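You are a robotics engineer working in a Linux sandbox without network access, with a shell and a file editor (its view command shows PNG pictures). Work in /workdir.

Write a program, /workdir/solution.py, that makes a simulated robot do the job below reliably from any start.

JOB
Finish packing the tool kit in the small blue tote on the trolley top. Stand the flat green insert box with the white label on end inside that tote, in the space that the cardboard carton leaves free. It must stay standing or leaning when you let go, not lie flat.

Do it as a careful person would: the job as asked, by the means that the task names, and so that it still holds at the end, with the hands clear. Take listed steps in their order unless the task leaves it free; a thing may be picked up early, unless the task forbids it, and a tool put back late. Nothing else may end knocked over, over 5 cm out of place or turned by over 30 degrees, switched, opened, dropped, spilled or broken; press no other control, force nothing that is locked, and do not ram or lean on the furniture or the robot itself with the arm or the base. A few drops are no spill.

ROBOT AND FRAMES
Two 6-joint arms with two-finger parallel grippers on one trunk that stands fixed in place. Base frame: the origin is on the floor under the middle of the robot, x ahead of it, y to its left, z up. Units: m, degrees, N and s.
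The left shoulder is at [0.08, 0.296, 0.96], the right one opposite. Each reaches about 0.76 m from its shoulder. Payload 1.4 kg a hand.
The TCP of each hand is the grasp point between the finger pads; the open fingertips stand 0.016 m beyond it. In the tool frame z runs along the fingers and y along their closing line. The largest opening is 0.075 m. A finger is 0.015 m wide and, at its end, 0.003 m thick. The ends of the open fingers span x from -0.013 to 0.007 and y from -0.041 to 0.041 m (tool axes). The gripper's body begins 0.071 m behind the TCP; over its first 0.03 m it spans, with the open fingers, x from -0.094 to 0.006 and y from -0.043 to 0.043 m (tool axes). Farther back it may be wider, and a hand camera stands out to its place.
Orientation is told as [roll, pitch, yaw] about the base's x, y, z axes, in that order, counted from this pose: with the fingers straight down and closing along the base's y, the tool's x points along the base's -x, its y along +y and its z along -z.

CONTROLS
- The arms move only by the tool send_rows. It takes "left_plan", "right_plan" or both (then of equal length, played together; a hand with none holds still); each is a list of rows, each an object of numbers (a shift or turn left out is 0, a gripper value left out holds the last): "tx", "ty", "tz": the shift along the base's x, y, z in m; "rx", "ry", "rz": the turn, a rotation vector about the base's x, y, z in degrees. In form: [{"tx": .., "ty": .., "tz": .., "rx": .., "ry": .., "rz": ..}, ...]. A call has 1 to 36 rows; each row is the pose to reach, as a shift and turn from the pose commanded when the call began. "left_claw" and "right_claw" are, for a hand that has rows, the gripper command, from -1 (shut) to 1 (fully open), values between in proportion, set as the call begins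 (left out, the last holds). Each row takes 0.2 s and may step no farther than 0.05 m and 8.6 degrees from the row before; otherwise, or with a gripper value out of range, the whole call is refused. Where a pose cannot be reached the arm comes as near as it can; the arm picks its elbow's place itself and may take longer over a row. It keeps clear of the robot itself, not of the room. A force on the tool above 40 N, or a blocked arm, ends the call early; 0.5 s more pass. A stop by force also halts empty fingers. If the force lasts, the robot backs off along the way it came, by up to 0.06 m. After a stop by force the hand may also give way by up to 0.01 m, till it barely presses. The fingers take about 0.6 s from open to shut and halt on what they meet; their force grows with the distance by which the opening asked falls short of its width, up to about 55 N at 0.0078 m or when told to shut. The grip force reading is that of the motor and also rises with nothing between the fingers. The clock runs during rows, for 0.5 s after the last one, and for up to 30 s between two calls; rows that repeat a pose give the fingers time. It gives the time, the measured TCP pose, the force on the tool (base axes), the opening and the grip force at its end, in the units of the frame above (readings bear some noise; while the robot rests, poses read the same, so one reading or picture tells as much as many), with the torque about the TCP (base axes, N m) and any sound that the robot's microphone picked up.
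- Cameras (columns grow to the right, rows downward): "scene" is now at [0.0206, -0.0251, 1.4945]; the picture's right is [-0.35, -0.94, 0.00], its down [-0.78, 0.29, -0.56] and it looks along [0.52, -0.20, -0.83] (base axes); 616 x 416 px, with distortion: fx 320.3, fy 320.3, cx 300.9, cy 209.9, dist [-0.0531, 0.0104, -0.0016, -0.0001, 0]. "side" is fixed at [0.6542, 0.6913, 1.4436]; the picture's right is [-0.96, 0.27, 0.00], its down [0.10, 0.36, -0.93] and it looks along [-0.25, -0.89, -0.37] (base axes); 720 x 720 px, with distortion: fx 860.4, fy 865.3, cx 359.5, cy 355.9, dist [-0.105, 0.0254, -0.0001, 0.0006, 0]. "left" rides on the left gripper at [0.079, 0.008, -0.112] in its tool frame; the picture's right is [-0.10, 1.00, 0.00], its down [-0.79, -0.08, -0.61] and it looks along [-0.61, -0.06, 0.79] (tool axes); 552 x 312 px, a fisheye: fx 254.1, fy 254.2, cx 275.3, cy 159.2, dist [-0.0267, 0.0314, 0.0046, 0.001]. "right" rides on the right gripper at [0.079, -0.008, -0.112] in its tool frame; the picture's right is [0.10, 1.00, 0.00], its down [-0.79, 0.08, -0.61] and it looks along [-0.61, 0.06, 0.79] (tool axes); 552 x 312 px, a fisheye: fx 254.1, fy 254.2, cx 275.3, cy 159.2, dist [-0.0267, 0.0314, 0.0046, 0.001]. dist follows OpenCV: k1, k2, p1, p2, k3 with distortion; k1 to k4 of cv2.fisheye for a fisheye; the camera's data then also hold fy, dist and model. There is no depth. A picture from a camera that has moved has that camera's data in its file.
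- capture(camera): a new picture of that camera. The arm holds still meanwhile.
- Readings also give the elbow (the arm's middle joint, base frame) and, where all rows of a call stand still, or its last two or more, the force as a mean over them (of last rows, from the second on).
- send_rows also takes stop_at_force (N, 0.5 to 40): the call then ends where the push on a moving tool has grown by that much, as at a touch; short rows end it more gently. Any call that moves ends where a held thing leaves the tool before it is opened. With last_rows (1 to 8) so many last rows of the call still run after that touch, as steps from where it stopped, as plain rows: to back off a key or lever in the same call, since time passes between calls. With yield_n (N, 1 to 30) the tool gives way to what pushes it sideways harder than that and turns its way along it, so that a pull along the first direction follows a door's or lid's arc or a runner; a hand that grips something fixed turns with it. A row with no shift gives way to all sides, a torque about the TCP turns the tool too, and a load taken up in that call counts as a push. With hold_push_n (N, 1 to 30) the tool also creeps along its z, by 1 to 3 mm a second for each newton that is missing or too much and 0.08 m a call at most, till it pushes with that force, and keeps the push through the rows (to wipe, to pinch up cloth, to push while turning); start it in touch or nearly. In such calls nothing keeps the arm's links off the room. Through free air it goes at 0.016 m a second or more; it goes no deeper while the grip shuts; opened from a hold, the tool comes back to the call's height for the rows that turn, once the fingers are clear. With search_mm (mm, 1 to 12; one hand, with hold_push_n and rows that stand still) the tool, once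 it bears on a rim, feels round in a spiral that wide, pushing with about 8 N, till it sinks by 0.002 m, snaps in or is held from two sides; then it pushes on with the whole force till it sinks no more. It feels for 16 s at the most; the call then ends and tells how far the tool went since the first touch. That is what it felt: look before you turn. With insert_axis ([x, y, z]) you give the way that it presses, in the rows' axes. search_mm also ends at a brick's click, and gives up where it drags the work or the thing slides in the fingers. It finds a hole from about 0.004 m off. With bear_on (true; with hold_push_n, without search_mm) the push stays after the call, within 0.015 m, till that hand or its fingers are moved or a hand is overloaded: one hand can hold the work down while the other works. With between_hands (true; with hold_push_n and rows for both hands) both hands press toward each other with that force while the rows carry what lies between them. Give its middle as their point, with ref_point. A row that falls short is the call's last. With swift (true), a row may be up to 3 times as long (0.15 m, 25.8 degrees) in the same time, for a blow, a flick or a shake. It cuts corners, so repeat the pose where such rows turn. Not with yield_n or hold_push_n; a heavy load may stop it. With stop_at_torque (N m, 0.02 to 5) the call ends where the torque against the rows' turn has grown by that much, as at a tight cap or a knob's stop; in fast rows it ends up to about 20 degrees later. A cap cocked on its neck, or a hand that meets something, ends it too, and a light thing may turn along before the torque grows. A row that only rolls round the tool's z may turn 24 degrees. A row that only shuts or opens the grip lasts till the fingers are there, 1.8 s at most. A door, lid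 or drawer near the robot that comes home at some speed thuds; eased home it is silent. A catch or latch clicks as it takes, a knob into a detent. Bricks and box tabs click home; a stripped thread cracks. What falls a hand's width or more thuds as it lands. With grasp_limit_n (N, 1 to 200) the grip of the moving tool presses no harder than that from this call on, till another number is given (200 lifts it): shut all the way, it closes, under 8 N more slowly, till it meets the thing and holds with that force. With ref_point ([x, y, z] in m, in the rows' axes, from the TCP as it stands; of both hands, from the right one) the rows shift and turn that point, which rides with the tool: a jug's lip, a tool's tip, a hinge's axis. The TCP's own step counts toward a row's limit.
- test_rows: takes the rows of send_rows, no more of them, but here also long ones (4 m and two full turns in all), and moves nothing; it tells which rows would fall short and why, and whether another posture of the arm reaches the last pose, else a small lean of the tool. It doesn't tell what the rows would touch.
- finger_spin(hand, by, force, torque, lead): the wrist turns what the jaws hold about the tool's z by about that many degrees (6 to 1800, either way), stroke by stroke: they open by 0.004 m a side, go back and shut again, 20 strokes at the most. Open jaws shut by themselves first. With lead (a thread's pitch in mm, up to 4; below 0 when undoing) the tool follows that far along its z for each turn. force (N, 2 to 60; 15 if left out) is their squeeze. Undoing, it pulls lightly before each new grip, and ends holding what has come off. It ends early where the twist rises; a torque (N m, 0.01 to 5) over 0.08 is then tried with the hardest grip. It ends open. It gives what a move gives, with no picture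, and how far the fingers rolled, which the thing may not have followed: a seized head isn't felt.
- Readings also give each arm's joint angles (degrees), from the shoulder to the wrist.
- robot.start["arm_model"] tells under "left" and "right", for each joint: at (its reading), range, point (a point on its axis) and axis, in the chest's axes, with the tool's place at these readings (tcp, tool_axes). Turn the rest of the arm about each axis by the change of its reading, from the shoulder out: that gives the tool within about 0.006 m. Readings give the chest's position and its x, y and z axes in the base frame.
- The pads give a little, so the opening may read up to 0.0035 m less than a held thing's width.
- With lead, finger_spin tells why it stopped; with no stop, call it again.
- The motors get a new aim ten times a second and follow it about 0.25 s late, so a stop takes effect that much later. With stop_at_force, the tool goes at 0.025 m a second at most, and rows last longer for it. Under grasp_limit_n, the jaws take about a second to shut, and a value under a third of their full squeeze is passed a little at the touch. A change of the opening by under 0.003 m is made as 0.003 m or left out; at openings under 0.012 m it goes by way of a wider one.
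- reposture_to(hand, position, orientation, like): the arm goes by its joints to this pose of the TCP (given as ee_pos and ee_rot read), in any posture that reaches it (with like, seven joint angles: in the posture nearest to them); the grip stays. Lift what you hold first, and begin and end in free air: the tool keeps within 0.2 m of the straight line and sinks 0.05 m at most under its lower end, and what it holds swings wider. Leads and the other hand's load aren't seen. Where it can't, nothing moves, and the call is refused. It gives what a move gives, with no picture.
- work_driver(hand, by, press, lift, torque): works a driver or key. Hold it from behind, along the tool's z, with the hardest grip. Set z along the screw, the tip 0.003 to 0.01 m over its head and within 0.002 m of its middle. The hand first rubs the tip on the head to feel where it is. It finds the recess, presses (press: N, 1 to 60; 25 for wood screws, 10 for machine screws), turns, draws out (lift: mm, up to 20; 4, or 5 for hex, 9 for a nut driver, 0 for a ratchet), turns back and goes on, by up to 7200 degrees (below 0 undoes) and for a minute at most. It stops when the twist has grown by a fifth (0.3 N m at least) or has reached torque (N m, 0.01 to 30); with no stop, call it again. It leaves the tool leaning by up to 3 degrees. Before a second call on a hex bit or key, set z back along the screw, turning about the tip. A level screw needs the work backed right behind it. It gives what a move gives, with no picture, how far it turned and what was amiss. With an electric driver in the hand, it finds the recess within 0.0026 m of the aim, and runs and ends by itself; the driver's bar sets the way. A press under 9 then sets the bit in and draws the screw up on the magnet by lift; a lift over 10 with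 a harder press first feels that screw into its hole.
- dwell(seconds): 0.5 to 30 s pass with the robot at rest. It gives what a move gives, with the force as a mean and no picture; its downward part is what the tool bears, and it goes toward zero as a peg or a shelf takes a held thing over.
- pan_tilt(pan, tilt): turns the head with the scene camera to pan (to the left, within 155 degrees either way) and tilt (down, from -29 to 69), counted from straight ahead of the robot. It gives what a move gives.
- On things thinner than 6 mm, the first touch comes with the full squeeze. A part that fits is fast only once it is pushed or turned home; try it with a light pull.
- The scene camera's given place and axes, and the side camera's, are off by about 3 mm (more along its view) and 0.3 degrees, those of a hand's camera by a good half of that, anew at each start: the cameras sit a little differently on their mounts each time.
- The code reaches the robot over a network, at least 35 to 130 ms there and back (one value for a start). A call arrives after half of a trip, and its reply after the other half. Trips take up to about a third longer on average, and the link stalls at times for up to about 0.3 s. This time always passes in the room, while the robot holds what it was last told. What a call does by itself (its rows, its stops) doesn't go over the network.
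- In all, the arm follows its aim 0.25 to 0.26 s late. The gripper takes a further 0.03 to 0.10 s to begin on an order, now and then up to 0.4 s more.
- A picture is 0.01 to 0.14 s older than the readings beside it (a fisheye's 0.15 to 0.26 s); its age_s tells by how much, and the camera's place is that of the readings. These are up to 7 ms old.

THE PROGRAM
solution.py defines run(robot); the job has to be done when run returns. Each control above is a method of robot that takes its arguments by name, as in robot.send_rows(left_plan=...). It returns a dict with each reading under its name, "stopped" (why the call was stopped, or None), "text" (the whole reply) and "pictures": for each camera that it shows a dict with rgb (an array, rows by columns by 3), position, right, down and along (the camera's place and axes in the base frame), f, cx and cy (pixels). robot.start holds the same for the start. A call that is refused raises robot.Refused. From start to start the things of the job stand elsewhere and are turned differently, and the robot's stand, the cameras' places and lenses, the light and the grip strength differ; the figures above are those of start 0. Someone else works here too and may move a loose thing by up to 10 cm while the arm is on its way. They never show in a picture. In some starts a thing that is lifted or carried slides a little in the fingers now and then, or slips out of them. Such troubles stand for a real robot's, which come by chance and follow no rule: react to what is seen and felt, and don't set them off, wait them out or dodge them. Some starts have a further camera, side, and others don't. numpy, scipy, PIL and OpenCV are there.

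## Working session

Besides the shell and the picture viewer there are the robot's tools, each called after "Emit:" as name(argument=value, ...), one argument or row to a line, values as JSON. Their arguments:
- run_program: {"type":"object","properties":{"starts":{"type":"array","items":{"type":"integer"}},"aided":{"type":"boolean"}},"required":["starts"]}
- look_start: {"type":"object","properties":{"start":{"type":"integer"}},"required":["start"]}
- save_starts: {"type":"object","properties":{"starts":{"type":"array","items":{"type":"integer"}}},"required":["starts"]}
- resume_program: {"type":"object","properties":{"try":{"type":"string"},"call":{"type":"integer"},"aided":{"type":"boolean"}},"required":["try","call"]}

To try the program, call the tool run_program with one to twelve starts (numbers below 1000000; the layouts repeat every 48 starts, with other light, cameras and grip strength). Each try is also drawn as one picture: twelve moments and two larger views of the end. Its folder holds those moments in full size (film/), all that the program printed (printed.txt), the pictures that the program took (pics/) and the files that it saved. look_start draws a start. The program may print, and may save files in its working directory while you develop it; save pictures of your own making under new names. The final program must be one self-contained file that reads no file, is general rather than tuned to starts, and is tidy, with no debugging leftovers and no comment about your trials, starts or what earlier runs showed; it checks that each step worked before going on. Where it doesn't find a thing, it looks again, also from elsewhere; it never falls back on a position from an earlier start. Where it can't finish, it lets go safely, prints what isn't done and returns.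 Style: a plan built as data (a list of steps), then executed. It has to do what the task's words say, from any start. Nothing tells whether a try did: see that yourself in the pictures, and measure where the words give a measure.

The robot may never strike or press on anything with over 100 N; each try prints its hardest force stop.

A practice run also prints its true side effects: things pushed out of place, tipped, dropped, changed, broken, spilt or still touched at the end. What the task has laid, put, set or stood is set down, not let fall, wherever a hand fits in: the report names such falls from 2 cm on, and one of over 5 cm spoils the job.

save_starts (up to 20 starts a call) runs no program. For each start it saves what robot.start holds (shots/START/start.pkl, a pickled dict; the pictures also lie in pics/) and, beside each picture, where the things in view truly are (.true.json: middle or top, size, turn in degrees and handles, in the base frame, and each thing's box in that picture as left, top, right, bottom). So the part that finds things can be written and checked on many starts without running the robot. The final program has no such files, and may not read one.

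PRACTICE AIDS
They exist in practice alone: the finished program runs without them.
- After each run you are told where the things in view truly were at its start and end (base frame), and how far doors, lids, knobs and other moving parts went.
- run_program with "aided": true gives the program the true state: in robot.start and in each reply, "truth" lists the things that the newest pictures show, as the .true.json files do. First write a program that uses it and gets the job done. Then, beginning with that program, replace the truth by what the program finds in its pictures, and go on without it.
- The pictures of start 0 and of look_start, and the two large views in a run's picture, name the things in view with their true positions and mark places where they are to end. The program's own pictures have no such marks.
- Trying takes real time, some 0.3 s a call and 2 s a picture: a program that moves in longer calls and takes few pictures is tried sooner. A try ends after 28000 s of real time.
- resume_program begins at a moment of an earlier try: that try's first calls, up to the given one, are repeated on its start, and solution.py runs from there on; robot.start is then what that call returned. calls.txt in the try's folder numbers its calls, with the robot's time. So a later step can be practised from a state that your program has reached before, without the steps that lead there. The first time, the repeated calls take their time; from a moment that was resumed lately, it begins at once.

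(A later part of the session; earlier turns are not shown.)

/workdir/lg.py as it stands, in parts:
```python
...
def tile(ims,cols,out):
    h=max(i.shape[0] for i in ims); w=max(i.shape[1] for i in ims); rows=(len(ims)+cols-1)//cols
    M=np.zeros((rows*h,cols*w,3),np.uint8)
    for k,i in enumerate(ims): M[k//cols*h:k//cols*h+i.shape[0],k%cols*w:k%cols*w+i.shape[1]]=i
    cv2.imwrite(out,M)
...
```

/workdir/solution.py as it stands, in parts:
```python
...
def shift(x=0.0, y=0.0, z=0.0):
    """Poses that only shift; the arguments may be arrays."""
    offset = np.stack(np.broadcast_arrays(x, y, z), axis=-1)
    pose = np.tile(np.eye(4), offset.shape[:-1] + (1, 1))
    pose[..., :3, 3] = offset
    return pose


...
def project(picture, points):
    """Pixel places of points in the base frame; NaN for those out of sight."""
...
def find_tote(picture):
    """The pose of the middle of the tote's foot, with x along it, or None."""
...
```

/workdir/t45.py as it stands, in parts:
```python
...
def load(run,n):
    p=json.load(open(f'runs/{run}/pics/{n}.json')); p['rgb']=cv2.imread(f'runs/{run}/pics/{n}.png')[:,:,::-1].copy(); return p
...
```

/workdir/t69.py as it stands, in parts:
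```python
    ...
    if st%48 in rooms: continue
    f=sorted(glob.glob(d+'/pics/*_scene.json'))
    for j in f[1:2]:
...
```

Emit:
run_program(
  starts=[19224,19225,19226,19227,19228,19229,19230,19231,19232,19233,19234,19235],
)

```text
start 19224: the program ran to its end; ended at 90 s after 62 calls; force stops 0; side effects: none; picture: runs/046_start19224/film.png
truly, at the start (base frame, m): carbide insert box middle [0.447, -0.185, 0.906], turned 4.0 degrees; small parts tote middle [0.55, -0.031, 0.95], turned -90.0 degrees; circlips carton middle [0.55, -0.086, 0.925], turned -90.0 degrees; hand tap middle [0.429, -0.148, 0.526], turned 60.0 degrees; flange nut middle [0.43, 0.135, 0.528], turned -90.0 degrees; ring gauge middle [0.45, 0.335, 0.528], turned -90.0 degrees; steel bush middle [0.5, -0.255, 0.54], turned -90.0 degrees; hand tap middle [0.498, 0.203, 0.524], turned 40.0 degrees
truly, at the end (base frame, m): carbide insert box middle [0.597, 0.017, 0.953], turned -180.0 degrees; small parts tote middle [0.55, -0.031, 0.95], turned -90.0 degrees; flange nut middle [0.43, 0.135, 0.528], turned -90.0 degrees; ring gauge middle [0.45, 0.335, 0.528], turned -90.0 degrees; hand tap middle [0.498, 0.203, 0.524], turned 40.0 degrees; circlips carton middle [0.55, -0.086, 0.925], turned -90.0 degrees
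Trouble: could not close in on it: the box is not where it was
The job is done: the insert box stands on end in the tote.

start 19225: the program ran to its end; ended at 144 s after 95 calls; force stops 0; side effects: none; picture: runs/046_start19225/film.png
truly, at the start (base frame, m): carbide insert box middle [0.537, -0.293, 0.906], turned 58.0 degrees; small parts tote middle [0.6, -0.031, 0.95], turned -90.0 degrees; circlips carton middle [0.6, -0.086, 0.925], turned -90.0 degrees; ring gauge middle [0.5, 0.335, 0.528], turned -90.0 degrees; steel bush middle [0.55, -0.255, 0.54], turned -90.0 degrees; hand tap middle [0.479, -0.148, 0.526], turned 60.0 degrees; flange nut middle [0.48, 0.135, 0.528], turned -90.0 degrees; hand tap middle [0.548, 0.203, 0.524], turned 40.0 degrees
truly, at the end (base frame, m): carbide insert box middle [0.647, 0.002, 0.953], turned -180.0 degrees; small parts tote middle [0.6, -0.031, 0.95], turned -90.0 degrees; ring gauge middle [0.5, 0.335, 0.528], turned -90.0 degrees; flange nut middle [0.48, 0.135, 0.528], turned -90.0 degrees; hand tap middle [0.548, 0.203, 0.524], turned 40.0 degrees
Trouble: could not set its foot on the floor: the hand does not get to its place
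The job is done: the insert box stands on end in the tote.

start 19226: the program ran to its end; ended at 77 s after 54 calls; force stops 0; side effects: none; picture: runs/046_start19226/film.png
truly, at the start (base frame, m): carbide insert box middle [0.604, -0.273, 0.906], turned -2.0 degrees; small parts tote middle [0.5, -0.031, 0.95], turned -90.0 degrees; circlips carton middle [0.5, -0.086, 0.925], turned -90.0 degrees; twist drill middle [0.806, -0.185, 0.94], turned -104.0 degrees; gauge case middle [0.8, -0.15, 0.917], turned -90.0 degrees; drawing middle [0.712, 0.31, 0.9], its own corners [[0.542, 0.247, 0.9], [0.829, 0.171, 0.901], [0.882, 0.374, 0.9], [0.595, 0.45, 0.899]], 100% lying open
truly, at the end (base frame, m): carbide insert box middle [0.546, 0.023, 0.953], turned -178.0 degrees; small parts tote middle [0.5, -0.031, 0.95], turned -90.0 degrees; circlips carton middle [0.5, -0.086, 0.925], turned -90.0 degrees; drawing middle [0.712, 0.31, 0.9], its own corners [[0.542, 0.247, 0.9], [0.829, 0.171, 0.901], [0.882, 0.374, 0.9], [0.595, 0.45, 0.899]], 100% lying open
The job is done: the insert box stands on end in the tote.

start 19227: the program ran to its end; ended at 92 s after 60 calls; force stops 0; side effects: none; picture: runs/046_start19227/film.png
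truly, at the start (base frame, m): carbide insert box middle [0.563, -0.262, 0.906], turned 29.0 degrees; small parts tote middle [0.55, -0.031, 0.95], turned -90.0 degrees; circlips carton middle [0.55, -0.086, 0.925], turned -90.0 degrees; ring gauge middle [0.45, 0.335, 0.528], turned -90.0 degrees; hand tap middle [0.429, -0.148, 0.526], turned 60.0 degrees; steel bush middle [0.5, -0.255, 0.54], turned -90.0 degrees; flange nut middle [0.43, 0.135, 0.528], turned -90.0 degrees; hand tap middle [0.498, 0.203, 0.524], turned 40.0 degrees
truly, at the end (base frame, m): carbide insert box middle [0.598, 0.014, 0.953], turned -179.0 degrees; small parts tote middle [0.55, -0.031, 0.95], turned -90.0 degrees; ring gauge middle [0.45, 0.335, 0.528], turned -90.0 degrees; flange nut middle [0.43, 0.135, 0.528], turned -90.0 degrees; hand tap middle [0.498, 0.203, 0.524], turned 40.0 degrees; circlips carton middle [0.55, -0.086, 0.925], turned -90.0 degrees
Trouble: could not find it with the hand's camera: the box is not where it was
The job is done: the insert box stands on end in the tote.

start 19228: the program ran to its end; ended at 81 s after 56 calls; force stops 0; side effects: none; picture: runs/046_start19228/film.png
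truly, at the start (base frame, m): carbide insert box middle [0.606, -0.332, 0.906], turned 156.0 degrees; small parts tote middle [0.55, -0.081, 0.95], turned -90.0 degrees; circlips carton middle [0.55, -0.136, 0.925], turned -90.0 degrees; hand tap middle [0.429, -0.198, 0.526], turned 60.0 degrees; ring gauge middle [0.45, 0.285, 0.528], turned -90.0 degrees; steel bush middle [0.5, -0.305, 0.54], turned -90.0 degrees; flange nut middle [0.43, 0.085, 0.528], turned -90.0 degrees; hand tap middle [0.498, 0.153, 0.524], turned 40.0 degrees
truly, at the end (base frame, m): carbide insert box middle [0.596, -0.035, 0.953], turned 1.0 degrees; small parts tote middle [0.55, -0.081, 0.95], turned -90.0 degrees; ring gauge middle [0.45, 0.285, 0.528], turned -90.0 degrees; flange nut middle [0.43, 0.085, 0.528], turned -90.0 degrees; circlips carton middle [0.55, -0.136, 0.925], turned -90.0 degrees; hand tap middle [0.498, 0.153, 0.524], turned 40.0 degrees
The job is done: the insert box stands on end in the tote.

start 19229: the program ran to its end; ended at 89 s after 61 calls; force stops 0; side effects: none; picture: runs/046_start19229/film.png
truly, at the start (base frame, m): carbide insert box middle [0.505, -0.339, 0.906], turned 171.0 degrees; small parts tote middle [0.55, -0.031, 0.95], turned -90.0 degrees; circlips carton middle [0.55, -0.086, 0.925], turned -90.0 degrees; ring gauge middle [0.45, 0.335, 0.528], turned -90.0 degrees; hand tap middle [0.429, -0.148, 0.526], turned 60.0 degrees; steel bush middle [0.5, -0.255, 0.54], turned -90.0 degrees; flange nut middle [0.43, 0.135, 0.528], turned -90.0 degrees; hand tap middle [0.498, 0.203, 0.524], turned 40.0 degrees
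truly, at the end (base frame, m): carbide insert box middle [0.597, 0.017, 0.953], turned 0.0 degrees; small parts tote middle [0.55, -0.031, 0.95], turned -90.0 degrees; ring gauge middle [0.45, 0.335, 0.528], turned -90.0 degrees; flange nut middle [0.43, 0.135, 0.528], turned -90.0 degrees; hand tap middle [0.498, 0.203, 0.524], turned 40.0 degrees
Trouble: could not close in on it: the box is not where it was
The job is done: the insert box stands on end in the tote.

start 19230: the program ran to its end; ended at 79 s after 51 calls; force stops 0; side effects: none; picture: runs/046_start19230/film.png
truly, at the start (base frame, m): carbide insert box middle [0.56, -0.245, 0.906], turned 180.0 degrees; small parts tote middle [0.5, -0.031, 0.95], turned -90.0 degrees; circlips carton middle [0.5, -0.086, 0.925], turned -90.0 degrees; twist drill middle [0.806, -0.185, 0.94], turned -104.0 degrees; gauge case middle [0.8, -0.15, 0.917], turned -90.0 degrees
truly, at the end (base frame, m): carbide insert box middle [0.546, 0.022, 0.953], turned -1.0 degrees; small parts tote middle [0.5, -0.031, 0.95], turned -90.0 degrees; circlips carton middle [0.5, -0.086, 0.925], turned -90.0 degrees
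The job is done: the insert box stands on end in the tote.

start 19231: the program ran to its end; ended at 115 s after 75 calls; force stops 0; side effects: none; picture: runs/046_start19231/film.png
truly, at the start (base frame, m): carbide insert box middle [0.605, -0.304, 0.906], turned 150.0 degrees; small parts tote middle [0.55, -0.031, 0.95], turned -90.0 degrees; circlips carton middle [0.55, -0.086, 0.925], turned -90.0 degrees; hand tap middle [0.429, -0.148, 0.526], turned 60.0 degrees; flange nut middle [0.43, 0.135, 0.528], turned -90.0 degrees; ring gauge middle [0.45, 0.335, 0.528], turned -90.0 degrees; steel bush middle [0.5, -0.255, 0.54], turned -90.0 degrees; hand tap middle [0.498, 0.203, 0.524], turned 40.0 degrees
truly, at the end (base frame, m): carbide insert box middle [0.596, 0.013, 0.953], turned 0.0 degrees; small parts tote middle [0.551, -0.031, 0.95], turned -90.0 degrees; flange nut middle [0.43, 0.135, 0.528], turned -90.0 degrees; ring gauge middle [0.45, 0.335, 0.528], turned -90.0 degrees; hand tap middle [0.498, 0.203, 0.524], turned 40.0 degrees; circlips carton middle [0.55, -0.086, 0.925], turned -90.0 degrees
Trouble: could not find it with the hand's camera: the box is not where it was
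The job is done: the insert box stands on end in the tote.

start 19232: the program ran to its end; ended at 102 s after 70 calls; force stops 0; side effects: none; picture: runs/046_start19232/film.png
truly, at the start (base frame, m): carbide insert box middle [0.505, -0.311, 0.906], turned -102.0 degrees; small parts tote middle [0.55, -0.031, 0.95], turned -90.0 degrees; circlips carton middle [0.55, -0.086, 0.925], turned -90.0 degrees; hand tap middle [0.429, -0.148, 0.526], turned 60.0 degrees; ring gauge middle [0.45, 0.335, 0.528], turned -90.0 degrees; flange nut middle [0.43, 0.135, 0.528], turned -90.0 degrees; steel bush middle [0.5, -0.255, 0.54], turned -90.0 degrees; hand tap middle [0.498, 0.203, 0.524], turned 40.0 degrees
truly, at the end (base frame, m): carbide insert box middle [0.596, 0.018, 0.953], turned 1.0 degrees; small parts tote middle [0.55, -0.031, 0.95], turned -90.0 degrees; ring gauge middle [0.45, 0.335, 0.528], turned -90.0 degrees; flange nut middle [0.43, 0.135, 0.528], turned -90.0 degrees; hand tap middle [0.498, 0.203, 0.524], turned 40.0 degrees; circlips carton middle [0.55, -0.086, 0.925], turned -90.0 degrees
Trouble: could not close in on it: the box is not where it was
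The job is done: the insert box stands on end in the tote.

start 19233: the program ran to its end; ended at 84 s after 58 calls; force stops 0; side effects: none; picture: runs/046_start19233/film.png
truly, at the start (base frame, m): carbide insert box middle [0.529, -0.328, 0.906], turned -114.0 degrees; small parts tote middle [0.55, -0.031, 0.95], turned -90.0 degrees; circlips carton middle [0.55, -0.086, 0.925], turned -90.0 degrees; hand tap middle [0.429, -0.148, 0.526], turned 60.0 degrees; ring gauge middle [0.45, 0.335, 0.528], turned -90.0 degrees; flange nut middle [0.43, 0.135, 0.528], turned -90.0 degrees; steel bush middle [0.5, -0.255, 0.54], turned -90.0 degrees; hand tap middle [0.498, 0.203, 0.524], turned 40.0 degrees
truly, at the end (base frame, m): carbide insert box middle [0.597, 0.021, 0.953], turned 0.0 degrees; small parts tote middle [0.55, -0.031, 0.95], turned -90.0 degrees; flange nut middle [0.43, 0.135, 0.528], turned -90.0 degrees; ring gauge middle [0.45, 0.335, 0.528], turned -90.0 degrees; hand tap middle [0.498, 0.203, 0.524], turned 40.0 degrees; circlips carton middle [0.55, -0.086, 0.925], turned -90.0 degrees
The job is done: the insert box stands on end in the tote.

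start 19234: the program ran to its end; ended at 79 s after 55 calls; force stops 0; side effects: none; picture: runs/046_start19234/film.png
truly, at the start (base frame, m): carbide insert box middle [0.494, -0.258, 0.906], turned 32.0 degrees; small parts tote middle [0.55, -0.031, 0.95], turned -90.0 degrees; circlips carton middle [0.55, -0.086, 0.925], turned -90.0 degrees; hand tap middle [0.429, -0.148, 0.526], turned 60.0 degrees; ring gauge middle [0.45, 0.335, 0.528], turned -90.0 degrees; flange nut middle [0.43, 0.135, 0.528], turned -90.0 degrees; steel bush middle [0.5, -0.255, 0.54], turned -90.0 degrees; hand tap middle [0.498, 0.203, 0.524], turned 40.0 degrees
truly, at the end (base frame, m): carbide insert box middle [0.597, 0.015, 0.953], turned -179.0 degrees; small parts tote middle [0.55, -0.031, 0.95], turned -90.0 degrees; ring gauge middle [0.45, 0.335, 0.528], turned -90.0 degrees; flange nut middle [0.43, 0.135, 0.528], turned -90.0 degrees; hand tap middle [0.498, 0.203, 0.524], turned 40.0 degrees; circlips carton middle [0.55, -0.086, 0.925], turned -90.0 degrees
The job is done: the insert box stands on end in the tote.

start 19235: the program ran to its end; ended at 131 s after 99 calls; force stops 0; side effects: none; picture: runs/046_start19235/film.png
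truly, at the start (base frame, m): carbide insert box middle [0.62, -0.37, 0.906], turned 82.0 degrees; small parts tote middle [0.55, -0.031, 0.95], turned -90.0 degrees; circlips carton middle [0.55, -0.086, 0.925], turned -90.0 degrees; hand tap middle [0.429, -0.148, 0.526], turned 60.0 degrees; flange nut middle [0.43, 0.135, 0.528], turned -90.0 degrees; ring gauge middle [0.45, 0.335, 0.528], turned -90.0 degrees; steel bush middle [0.5, -0.255, 0.54], turned -90.0 degrees; hand tap middle [0.498, 0.203, 0.524], turned 40.0 degrees
truly, at the end (base frame, m): carbide insert box middle [0.596, 0.013, 0.953], turned -179.0 degrees; small parts tote middle [0.55, -0.031, 0.95], turned -90.0 degrees; flange nut middle [0.43, 0.135, 0.528], turned -90.0 degrees; ring gauge middle [0.45, 0.335, 0.528], turned -90.0 degrees; hand tap middle [0.498, 0.203, 0.524], turned 40.0 degrees; circlips carton middle [0.55, -0.086, 0.925], turned -90.0 degrees
Trouble: could not bear on the lid: the fingers feel no box under them
The job is done: the insert box stands on end in the tote.
```

```bash
cd /workdir && cat > t70.py <<'E'
exec(open('lg.py').read())
d='runs/045_start19213/pics/'
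tile([cv2.imread(d+n+'_right.png') for n in ('064','093','122','145')],2,'m19213.png')
E
python t70.py; ls runs/046_start19225/pics/*.png | xargs -n1 basename | tr '\n' ' '; sed -n 36,60p runs/046_start19225/calls.txt | tr '\n' ';'
```

```text
000_left.png 000_right.png 000_scene.png 000_side.png 005_scene.png 008_right.png 010_right.png 012_right.png 025_scene.png 028_right.png 030_right.png 033_right.png 039_right.png 044_right.png 047_right.png 048_scene.png 050_right.png 052_right.png 071_scene.png 074_right.png 078_right.png 082_right.png 086_right.png 094_right.png 098_right.png 101_right.png 102_scene.png 104_right.png 106_right.png 116_scene.png 36 53.0 s capture;37 59.7 s send_rows;38 59.8 s capture;39 60.1 s capture;40 62.0 s send_rows;41 62.2 s capture;42 63.8 s send_rows;43 64.0 s capture;44 65.9 s send_rows;45 66.7 s send_rows;46 67.7 s send_rows;47 68.7 s send_rows;48 69.6 s send_rows;49 72.4 s send_rows;50 79.9 s send_rows;51 80.9 s send_rows;52 82.4 s send_rows;53 84.0 s send_rows;54 85.4 s send_rows;55 90.5 s send_rows;56 91.6 s pan_tilt;57 91.7 s capture;58 97.8 s send_rows;59 98.0 s capture;60 99.7 s send_rows;
```

View /workdir/m19213.png

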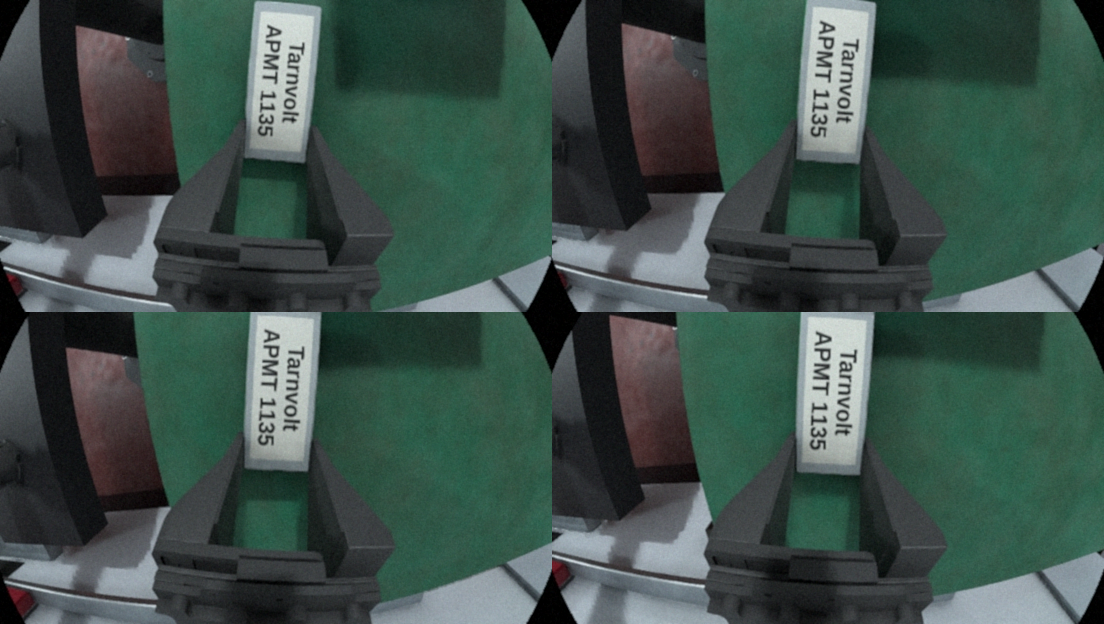

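Emit:
run_program(
  starts=[19236,19237,19238,19239,19240,19241,19242,19243,19244,19245,19246,19247],
)

```text
start 19236: the program ran to its end; ended at 110 s after 78 calls; force stops 0; side effects: none; picture: runs/047_start19236/film.png
truly, at the start (base frame, m): carbide insert box middle [0.608, -0.365, 0.906], turned -95.0 degrees; small parts tote middle [0.55, -0.031, 0.95], turned -90.0 degrees; circlips carton middle [0.55, -0.086, 0.925], turned -90.0 degrees; hand tap middle [0.429, -0.148, 0.526], turned 60.0 degrees; ring gauge middle [0.45, 0.335, 0.528], turned -90.0 degrees; flange nut middle [0.43, 0.135, 0.528], turned -90.0 degrees; steel bush middle [0.5, -0.255, 0.54], turned -90.0 degrees; hand tap middle [0.498, 0.203, 0.524], turned 40.0 degrees
truly, at the end (base frame, m): carbide insert box middle [0.597, 0.017, 0.953], turned -180.0 degrees; small parts tote middle [0.55, -0.031, 0.95], turned -90.0 degrees; ring gauge middle [0.45, 0.335, 0.528], turned -90.0 degrees; flange nut middle [0.43, 0.135, 0.528], turned -90.0 degrees; hand tap middle [0.498, 0.203, 0.524], turned 40.0 degrees; circlips carton middle [0.55, -0.086, 0.925], turned -90.0 degrees
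The job is done: the insert box stands on end in the tote.

start 19237: the program ran to its end; ended at 82 s after 61 calls; force stops 0; side effects: none; picture: runs/047_start19237/film.png
truly, at the start (base frame, m): carbide insert box middle [0.577, -0.27, 0.906], turned -2.0 degrees; small parts tote middle [0.6, -0.031, 0.95], turned -90.0 degrees; circlips carton middle [0.6, -0.086, 0.925], turned -90.0 degrees; ring gauge middle [0.5, 0.335, 0.528], turned -90.0 degrees; steel bush middle [0.55, -0.255, 0.54], turned -90.0 degrees; hand tap middle [0.479, -0.148, 0.526], turned 60.0 degrees; flange nut middle [0.48, 0.135, 0.528], turned -90.0 degrees; hand tap middle [0.548, 0.203, 0.524], turned 40.0 degrees
truly, at the end (base frame, m): carbide insert box middle [0.644, -0.006, 0.953], turned -177.0 degrees; small parts tote middle [0.6, -0.031, 0.95], turned -90.0 degrees; ring gauge middle [0.5, 0.335, 0.528], turned -90.0 degrees; flange nut middle [0.48, 0.135, 0.528], turned -90.0 degrees; hand tap middle [0.548, 0.203, 0.524], turned 40.0 degrees
The job is done: the insert box stands on end in the tote.

start 19238: the program ran to its end; ended at 103 s after 73 calls; force stops 0; side effects: none; picture: runs/047_start19238/film.png
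truly, at the start (base frame, m): carbide insert box middle [0.566, -0.286, 0.906], turned 120.0 degrees; small parts tote middle [0.6, -0.031, 0.95], turned -90.0 degrees; circlips carton middle [0.6, -0.086, 0.925], turned -90.0 degrees; ring gauge middle [0.5, 0.335, 0.528], turned -90.0 degrees; steel bush middle [0.55, -0.255, 0.54], turned -90.0 degrees; hand tap middle [0.479, -0.148, 0.526], turned 60.0 degrees; flange nut middle [0.48, 0.135, 0.528], turned -90.0 degrees; hand tap middle [0.548, 0.203, 0.524], turned 40.0 degrees
truly, at the end (base frame, m): carbide insert box middle [0.643, -0.027, 0.952], turned 0.0 degrees; small parts tote middle [0.6, -0.032, 0.95], turned -90.0 degrees; ring gauge middle [0.5, 0.335, 0.528], turned -90.0 degrees; flange nut middle [0.48, 0.135, 0.528], turned -90.0 degrees; hand tap middle [0.548, 0.203, 0.524], turned 40.0 degrees
Trouble: could not carry the box to a free place: the box is not in the fingers
Trouble: could not carry the box to a free place: the box is not in the fingers
The job is done: the insert box stands on end in the tote.

start 19239: the program ran to its end; ended at 187 s after 136 calls; force stops 0; side effects: none; picture: runs/047_start19239/film.png
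truly, at the start (base frame, m): carbide insert box middle [0.665, -0.186, 0.906], turned -15.0 degrees; small parts tote middle [0.55, -0.031, 0.95], turned -90.0 degrees; circlips carton middle [0.55, -0.086, 0.925], turned -90.0 degrees; ring gauge middle [0.45, 0.335, 0.528], turned -90.0 degrees; hand tap middle [0.429, -0.148, 0.526], turned 60.0 degrees; steel bush middle [0.5, -0.255, 0.54], turned -90.0 degrees; flange nut middle [0.43, 0.135, 0.528], turned -90.0 degrees; hand tap middle [0.498, 0.203, 0.524], turned 40.0 degrees
truly, at the end (base frame, m): carbide insert box middle [0.591, 0.012, 0.952], turned 180.0 degrees; small parts tote middle [0.55, -0.031, 0.95], turned -90.0 degrees; ring gauge middle [0.45, 0.335, 0.528], turned -90.0 degrees; flange nut middle [0.43, 0.135, 0.528], turned -90.0 degrees; hand tap middle [0.498, 0.203, 0.524], turned 40.0 degrees; circlips carton middle [0.55, -0.086, 0.925], turned -90.0 degrees
Trouble: could not carry the box to a free place: the box is not in the fingers
Trouble: could not tip it upright over the tote: stopped in row 5 (right hand): the held thing left the tool; the commanded pose is now the measured one
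The job is done: the insert box stands on end in the tote.

start 19240: the program ran to its end; ended at 82 s after 58 calls; force stops 0; side effects: none; picture: runs/047_start19240/film.png
truly, at the start (base frame, m): carbide insert box middle [0.511, -0.338, 0.906], turned -125.0 degrees; small parts tote middle [0.55, -0.081, 0.95], turned -90.0 degrees; circlips carton middle [0.55, -0.136, 0.925], turned -90.0 degrees; hand tap middle [0.429, -0.198, 0.526], turned 60.0 degrees; ring gauge middle [0.45, 0.285, 0.528], turned -90.0 degrees; steel bush middle [0.5, -0.305, 0.54], turned -90.0 degrees; flange nut middle [0.43, 0.085, 0.528], turned -90.0 degrees; hand tap middle [0.498, 0.153, 0.524], turned 40.0 degrees
truly, at the end (base frame, m): carbide insert box middle [0.597, -0.024, 0.953], turned 2.0 degrees; small parts tote middle [0.55, -0.081, 0.95], turned -90.0 degrees; ring gauge middle [0.45, 0.285, 0.528], turned -90.0 degrees; flange nut middle [0.43, 0.085, 0.528], turned -90.0 degrees; circlips carton middle [0.55, -0.136, 0.925], turned -90.0 degrees; hand tap middle [0.498, 0.153, 0.524], turned 40.0 degrees
Trouble: could not lift it: stopped in row 2 (right hand): the held thing left the tool; the commanded pose is now the measured one
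The job is done: the insert box stands on end in the tote.

start 19241: the program ran to its end; ended at 59 s after 38 calls; force stops 0; side effects: none; picture: runs/047_start19241/film.png
truly, at the start (base frame, m): carbide insert box middle [0.437, -0.333, 0.906], turned -61.0 degrees; small parts tote middle [0.55, -0.081, 0.95], turned -90.0 degrees; circlips carton middle [0.55, -0.136, 0.925], turned -90.0 degrees; hand tap middle [0.429, -0.198, 0.526], turned 60.0 degrees; ring gauge middle [0.45, 0.285, 0.528], turned -90.0 degrees; steel bush middle [0.5, -0.305, 0.54], turned -90.0 degrees; flange nut middle [0.43, 0.085, 0.528], turned -90.0 degrees; hand tap middle [0.498, 0.153, 0.524], turned 40.0 degrees
truly, at the end (base frame, m): carbide insert box middle [0.596, -0.033, 0.953], turned -179.0 degrees; small parts tote middle [0.55, -0.081, 0.95], turned -90.0 degrees; ring gauge middle [0.45, 0.285, 0.528], turned -90.0 degrees; flange nut middle [0.43, 0.085, 0.528], turned -90.0 degrees; circlips carton middle [0.55, -0.136, 0.925], turned -90.0 degrees; hand tap middle [0.498, 0.153, 0.524], turned 40.0 degrees
The job is done: the insert box stands on end in the tote.

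start 19242: the program ran to its end; ended at 83 s after 57 calls; force stops 0; side effects: none; picture: runs/047_start19242/film.png
truly, at the start (base frame, m): carbide insert box middle [0.607, -0.223, 0.906], turned 143.0 degrees; small parts tote middle [0.55, -0.031, 0.95], turned -90.0 degrees; circlips carton middle [0.55, -0.086, 0.925], turned -90.0 degrees; hand tap middle [0.429, -0.148, 0.526], turned 60.0 degrees; flange nut middle [0.43, 0.135, 0.528], turned -90.0 degrees; ring gauge middle [0.45, 0.335, 0.528], turned -90.0 degrees; steel bush middle [0.5, -0.255, 0.54], turned -90.0 degrees; hand tap middle [0.498, 0.203, 0.524], turned 40.0 degrees
truly, at the end (base frame, m): carbide insert box middle [0.598, 0.008, 0.953], turned 0.0 degrees; small parts tote middle [0.55, -0.031, 0.95], turned -90.0 degrees; flange nut middle [0.43, 0.135, 0.528], turned -90.0 degrees; ring gauge middle [0.45, 0.335, 0.528], turned -90.0 degrees; hand tap middle [0.498, 0.203, 0.524], turned 40.0 degrees; circlips carton middle [0.55, -0.086, 0.925], turned -90.0 degrees
The job is done: the insert box stands on end in the tote.

start 19243: the program ran to its end; ended at 81 s after 59 calls; force stops 0; side effects: none; picture: runs/047_start19243/film.png
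truly, at the start (base frame, m): carbide insert box middle [0.624, -0.298, 0.906], turned 22.0 degrees; small parts tote middle [0.55, -0.031, 0.95], turned -90.0 degrees; circlips carton middle [0.55, -0.086, 0.925], turned -90.0 degrees; hand tap middle [0.429, -0.148, 0.526], turned 60.0 degrees; flange nut middle [0.43, 0.135, 0.528], turned -90.0 degrees; steel bush middle [0.5, -0.255, 0.54], turned -90.0 degrees; ring gauge middle [0.45, 0.335, 0.528], turned -90.0 degrees; hand tap middle [0.498, 0.203, 0.524], turned 40.0 degrees
truly, at the end (base frame, m): carbide insert box middle [0.597, 0.013, 0.953], turned 180.0 degrees; small parts tote middle [0.55, -0.031, 0.95], turned -90.0 degrees; flange nut middle [0.43, 0.135, 0.528], turned -90.0 degrees; ring gauge middle [0.45, 0.335, 0.528], turned -90.0 degrees; hand tap middle [0.498, 0.203, 0.524], turned 40.0 degrees; circlips carton middle [0.55, -0.086, 0.925], turned -90.0 degrees
The job is done: the insert box stands on end in the tote.

start 19244: the program ran to its end; ended at 80 s after 57 calls; force stops 0; side effects: none; picture: runs/047_start19244/film.png
truly, at the start (base frame, m): carbide insert box middle [0.602, -0.393, 0.906], turned 177.0 degrees; small parts tote middle [0.55, -0.081, 0.95], turned -90.0 degrees; circlips carton middle [0.55, -0.136, 0.925], turned -90.0 degrees; hand tap middle [0.429, -0.198, 0.526], turned 60.0 degrees; ring gauge middle [0.45, 0.285, 0.528], turned -90.0 degrees; steel bush middle [0.5, -0.305, 0.54], turned -90.0 degrees; flange nut middle [0.43, 0.085, 0.528], turned -90.0 degrees; hand tap middle [0.498, 0.153, 0.524], turned 40.0 degrees
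truly, at the end (base frame, m): carbide insert box middle [0.595, -0.037, 0.953], turned 2.0 degrees; small parts tote middle [0.55, -0.081, 0.95], turned -90.0 degrees; ring gauge middle [0.45, 0.285, 0.528], turned -90.0 degrees; flange nut middle [0.43, 0.085, 0.528], turned -90.0 degrees; hand tap middle [0.498, 0.153, 0.524], turned 40.0 degrees; circlips carton middle [0.55, -0.136, 0.925], turned -90.0 degrees
The job is done: the insert box stands on end in the tote.

start 19245: the program ran to its end; ended at 103 s after 73 calls; force stops 0; side effects: none; picture: runs/047_start19245/film.png
truly, at the start (base frame, m): carbide insert box middle [0.437, -0.208, 0.906], turned -36.0 degrees; small parts tote middle [0.5, -0.031, 0.95], turned -90.0 degrees; circlips carton middle [0.5, -0.086, 0.925], turned -90.0 degrees; twist drill middle [0.806, -0.185, 0.94], turned -104.0 degrees; gauge case middle [0.8, -0.15, 0.917], turned -90.0 degrees; drawing middle [0.712, 0.31, 0.9], its own corners [[0.542, 0.247, 0.9], [0.829, 0.171, 0.901], [0.882, 0.374, 0.9], [0.595, 0.45, 0.899]], 100% lying open
truly, at the end (base frame, m): carbide insert box middle [0.549, 0.019, 0.953], turned 179.0 degrees; small parts tote middle [0.5, -0.031, 0.95], turned -90.0 degrees; circlips carton middle [0.5, -0.086, 0.925], turned -90.0 degrees; drawing middle [0.712, 0.31, 0.9], its own corners [[0.542, 0.247, 0.9], [0.829, 0.171, 0.901], [0.882, 0.374, 0.9], [0.595, 0.45, 0.899]], 100% lying open
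Trouble: could not close in on it: the box is not where it was
The job is done: the insert box stands on end in the tote.

start 19246: the program ran to its end; ended at 80 s after 57 calls; force stops 0; side effects: none; picture: runs/047_start19246/film.png
truly, at the start (base frame, m): carbide insert box middle [0.539, -0.38, 0.906], turned 71.0 degrees; small parts tote middle [0.55, -0.031, 0.95], turned -90.0 degrees; circlips carton middle [0.55, -0.086, 0.925], turned -90.0 degrees; hand tap middle [0.429, -0.148, 0.526], turned 60.0 degrees; flange nut middle [0.43, 0.135, 0.528], turned -90.0 degrees; ring gauge middle [0.45, 0.335, 0.528], turned -90.0 degrees; steel bush middle [0.5, -0.255, 0.54], turned -90.0 degrees; hand tap middle [0.498, 0.203, 0.524], turned 40.0 degrees
truly, at the end (base frame, m): carbide insert box middle [0.596, 0.015, 0.953], turned 0.0 degrees; small parts tote middle [0.55, -0.031, 0.95], turned -90.0 degrees; flange nut middle [0.43, 0.135, 0.528], turned -90.0 degrees; ring gauge middle [0.45, 0.335, 0.528], turned -90.0 degrees; hand tap middle [0.498, 0.203, 0.524], turned 40.0 degrees; circlips carton middle [0.55, -0.086, 0.925], turned -90.0 degrees
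The job is done: the insert box stands on end in the tote.

start 19247: the program ran to its end; ended at 87 s after 62 calls; force stops 0; side effects: none; picture: runs/047_start19247/film.png
truly, at the start (base frame, m): carbide insert box middle [0.491, -0.332, 0.906], turned -44.0 degrees; small parts tote middle [0.6, -0.081, 0.95], turned -90.0 degrees; circlips carton middle [0.6, -0.136, 0.925], turned -90.0 degrees; ring gauge middle [0.5, 0.285, 0.528], turned -90.0 degrees; hand tap middle [0.479, -0.198, 0.526], turned 60.0 degrees; steel bush middle [0.55, -0.305, 0.54], turned -90.0 degrees
truly, at the end (base frame, m): carbide insert box middle [0.647, -0.056, 0.953], turned -179.0 degrees; small parts tote middle [0.6, -0.081, 0.95], turned -90.0 degrees; ring gauge middle [0.5, 0.285, 0.528], turned -90.0 degrees
Trouble: could not close in on it: the box is not where it was
The job is done: the insert box stands on end in the tote.
```

```bash
cd /workdir && cat > t71.py <<'E'
exec(open('lg.py').read())
import glob,json
from PIL import Image
ims=[]
for d in sorted(glob.glob('runs/047_*')):
    j=sorted(glob.glob(d+'/pics/*_scene.json'))[-1]
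    p=json.load(open(j)); p['rgb']=np.array(Image.open(j[:-4]+'png').convert('RGB'))
    t=find_tote(p); u,v=np.int32(project(p,(t@shift(z=0.07))[:3,3]))
    im=cv2.resize(p['rgb'][v-45:v+45,u-60:u+60,::-1],None,fx=2.6,fy=2.6,interpolation=cv2.INTER_CUBIC)
    cv2.putText(im,d[-5:],(4,18),0,0.6,(0,255,255),2); ims.append(im)
tile(ims,4,'ends047.png')
E
python t71.py; cmp solution.py final_v5.py && cmp solution.py runs/047_start19247/solution.py && echo same
echo slips:; grep -lE "left the tool|not in the fingers" runs/04[4-7]_*/printed.txt | wc -l; grep -cE "left the tool|not in the fingers" runs/04[4-7]_*/printed.txt | grep -v ":0"
echo kinds:; cat runs/04[4-7]_*/printed.txt | cut -c1-110 | sed 's/row [0-9]*/row N/' | sort | uniq -c | sort -rn
```

```text
same
slips:
9
runs/044_start19205/printed.txt:1
runs/045_start19212/printed.txt:1
runs/045_start19213/printed.txt:3
runs/045_start19214/printed.txt:1
runs/045_start19217/printed.txt:1
runs/045_start19223/printed.txt:1
runs/047_start19238/printed.txt:2
runs/047_start19239/printed.txt:2
runs/047_start19240/printed.txt:1
kinds:
     48 The job is done: the insert box stands on end in the tote.
     12 Trouble: could not close in on it: the box is not where it was
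      6 Trouble: could not carry the box to a free place: the box is not in the fingers
      5 Trouble: could not tip it upright over the tote: stopped in row N (right hand): the held thing left the tool; 
      3 Trouble: could not find it with the hand's camera: the box is not where it was
      2 Trouble: could not check the grip: the box has slid to the fingertips
      1 Trouble: could not set its foot on the floor: the hand does not get to its place
      1 Trouble: could not set it down: stopped in row N (right hand): the held thing left the tool; the commanded pos
      1 Trouble: could not lift it: stopped in row N (right hand): the held thing left the tool; the commanded pose is
      1 Trouble: could not close in on it: the hand does not get to its place
      1 Trouble: could not bear on the lid: the fingers feel no box under them
```

View /workdir/ends047.png

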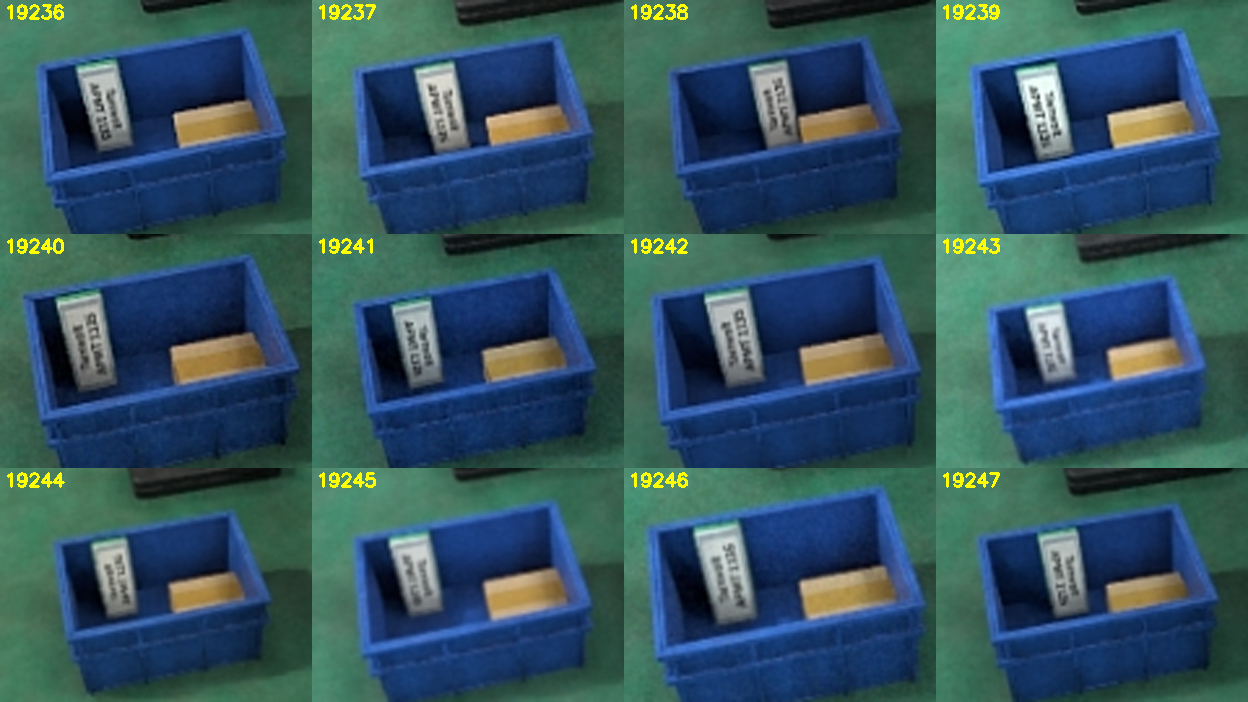

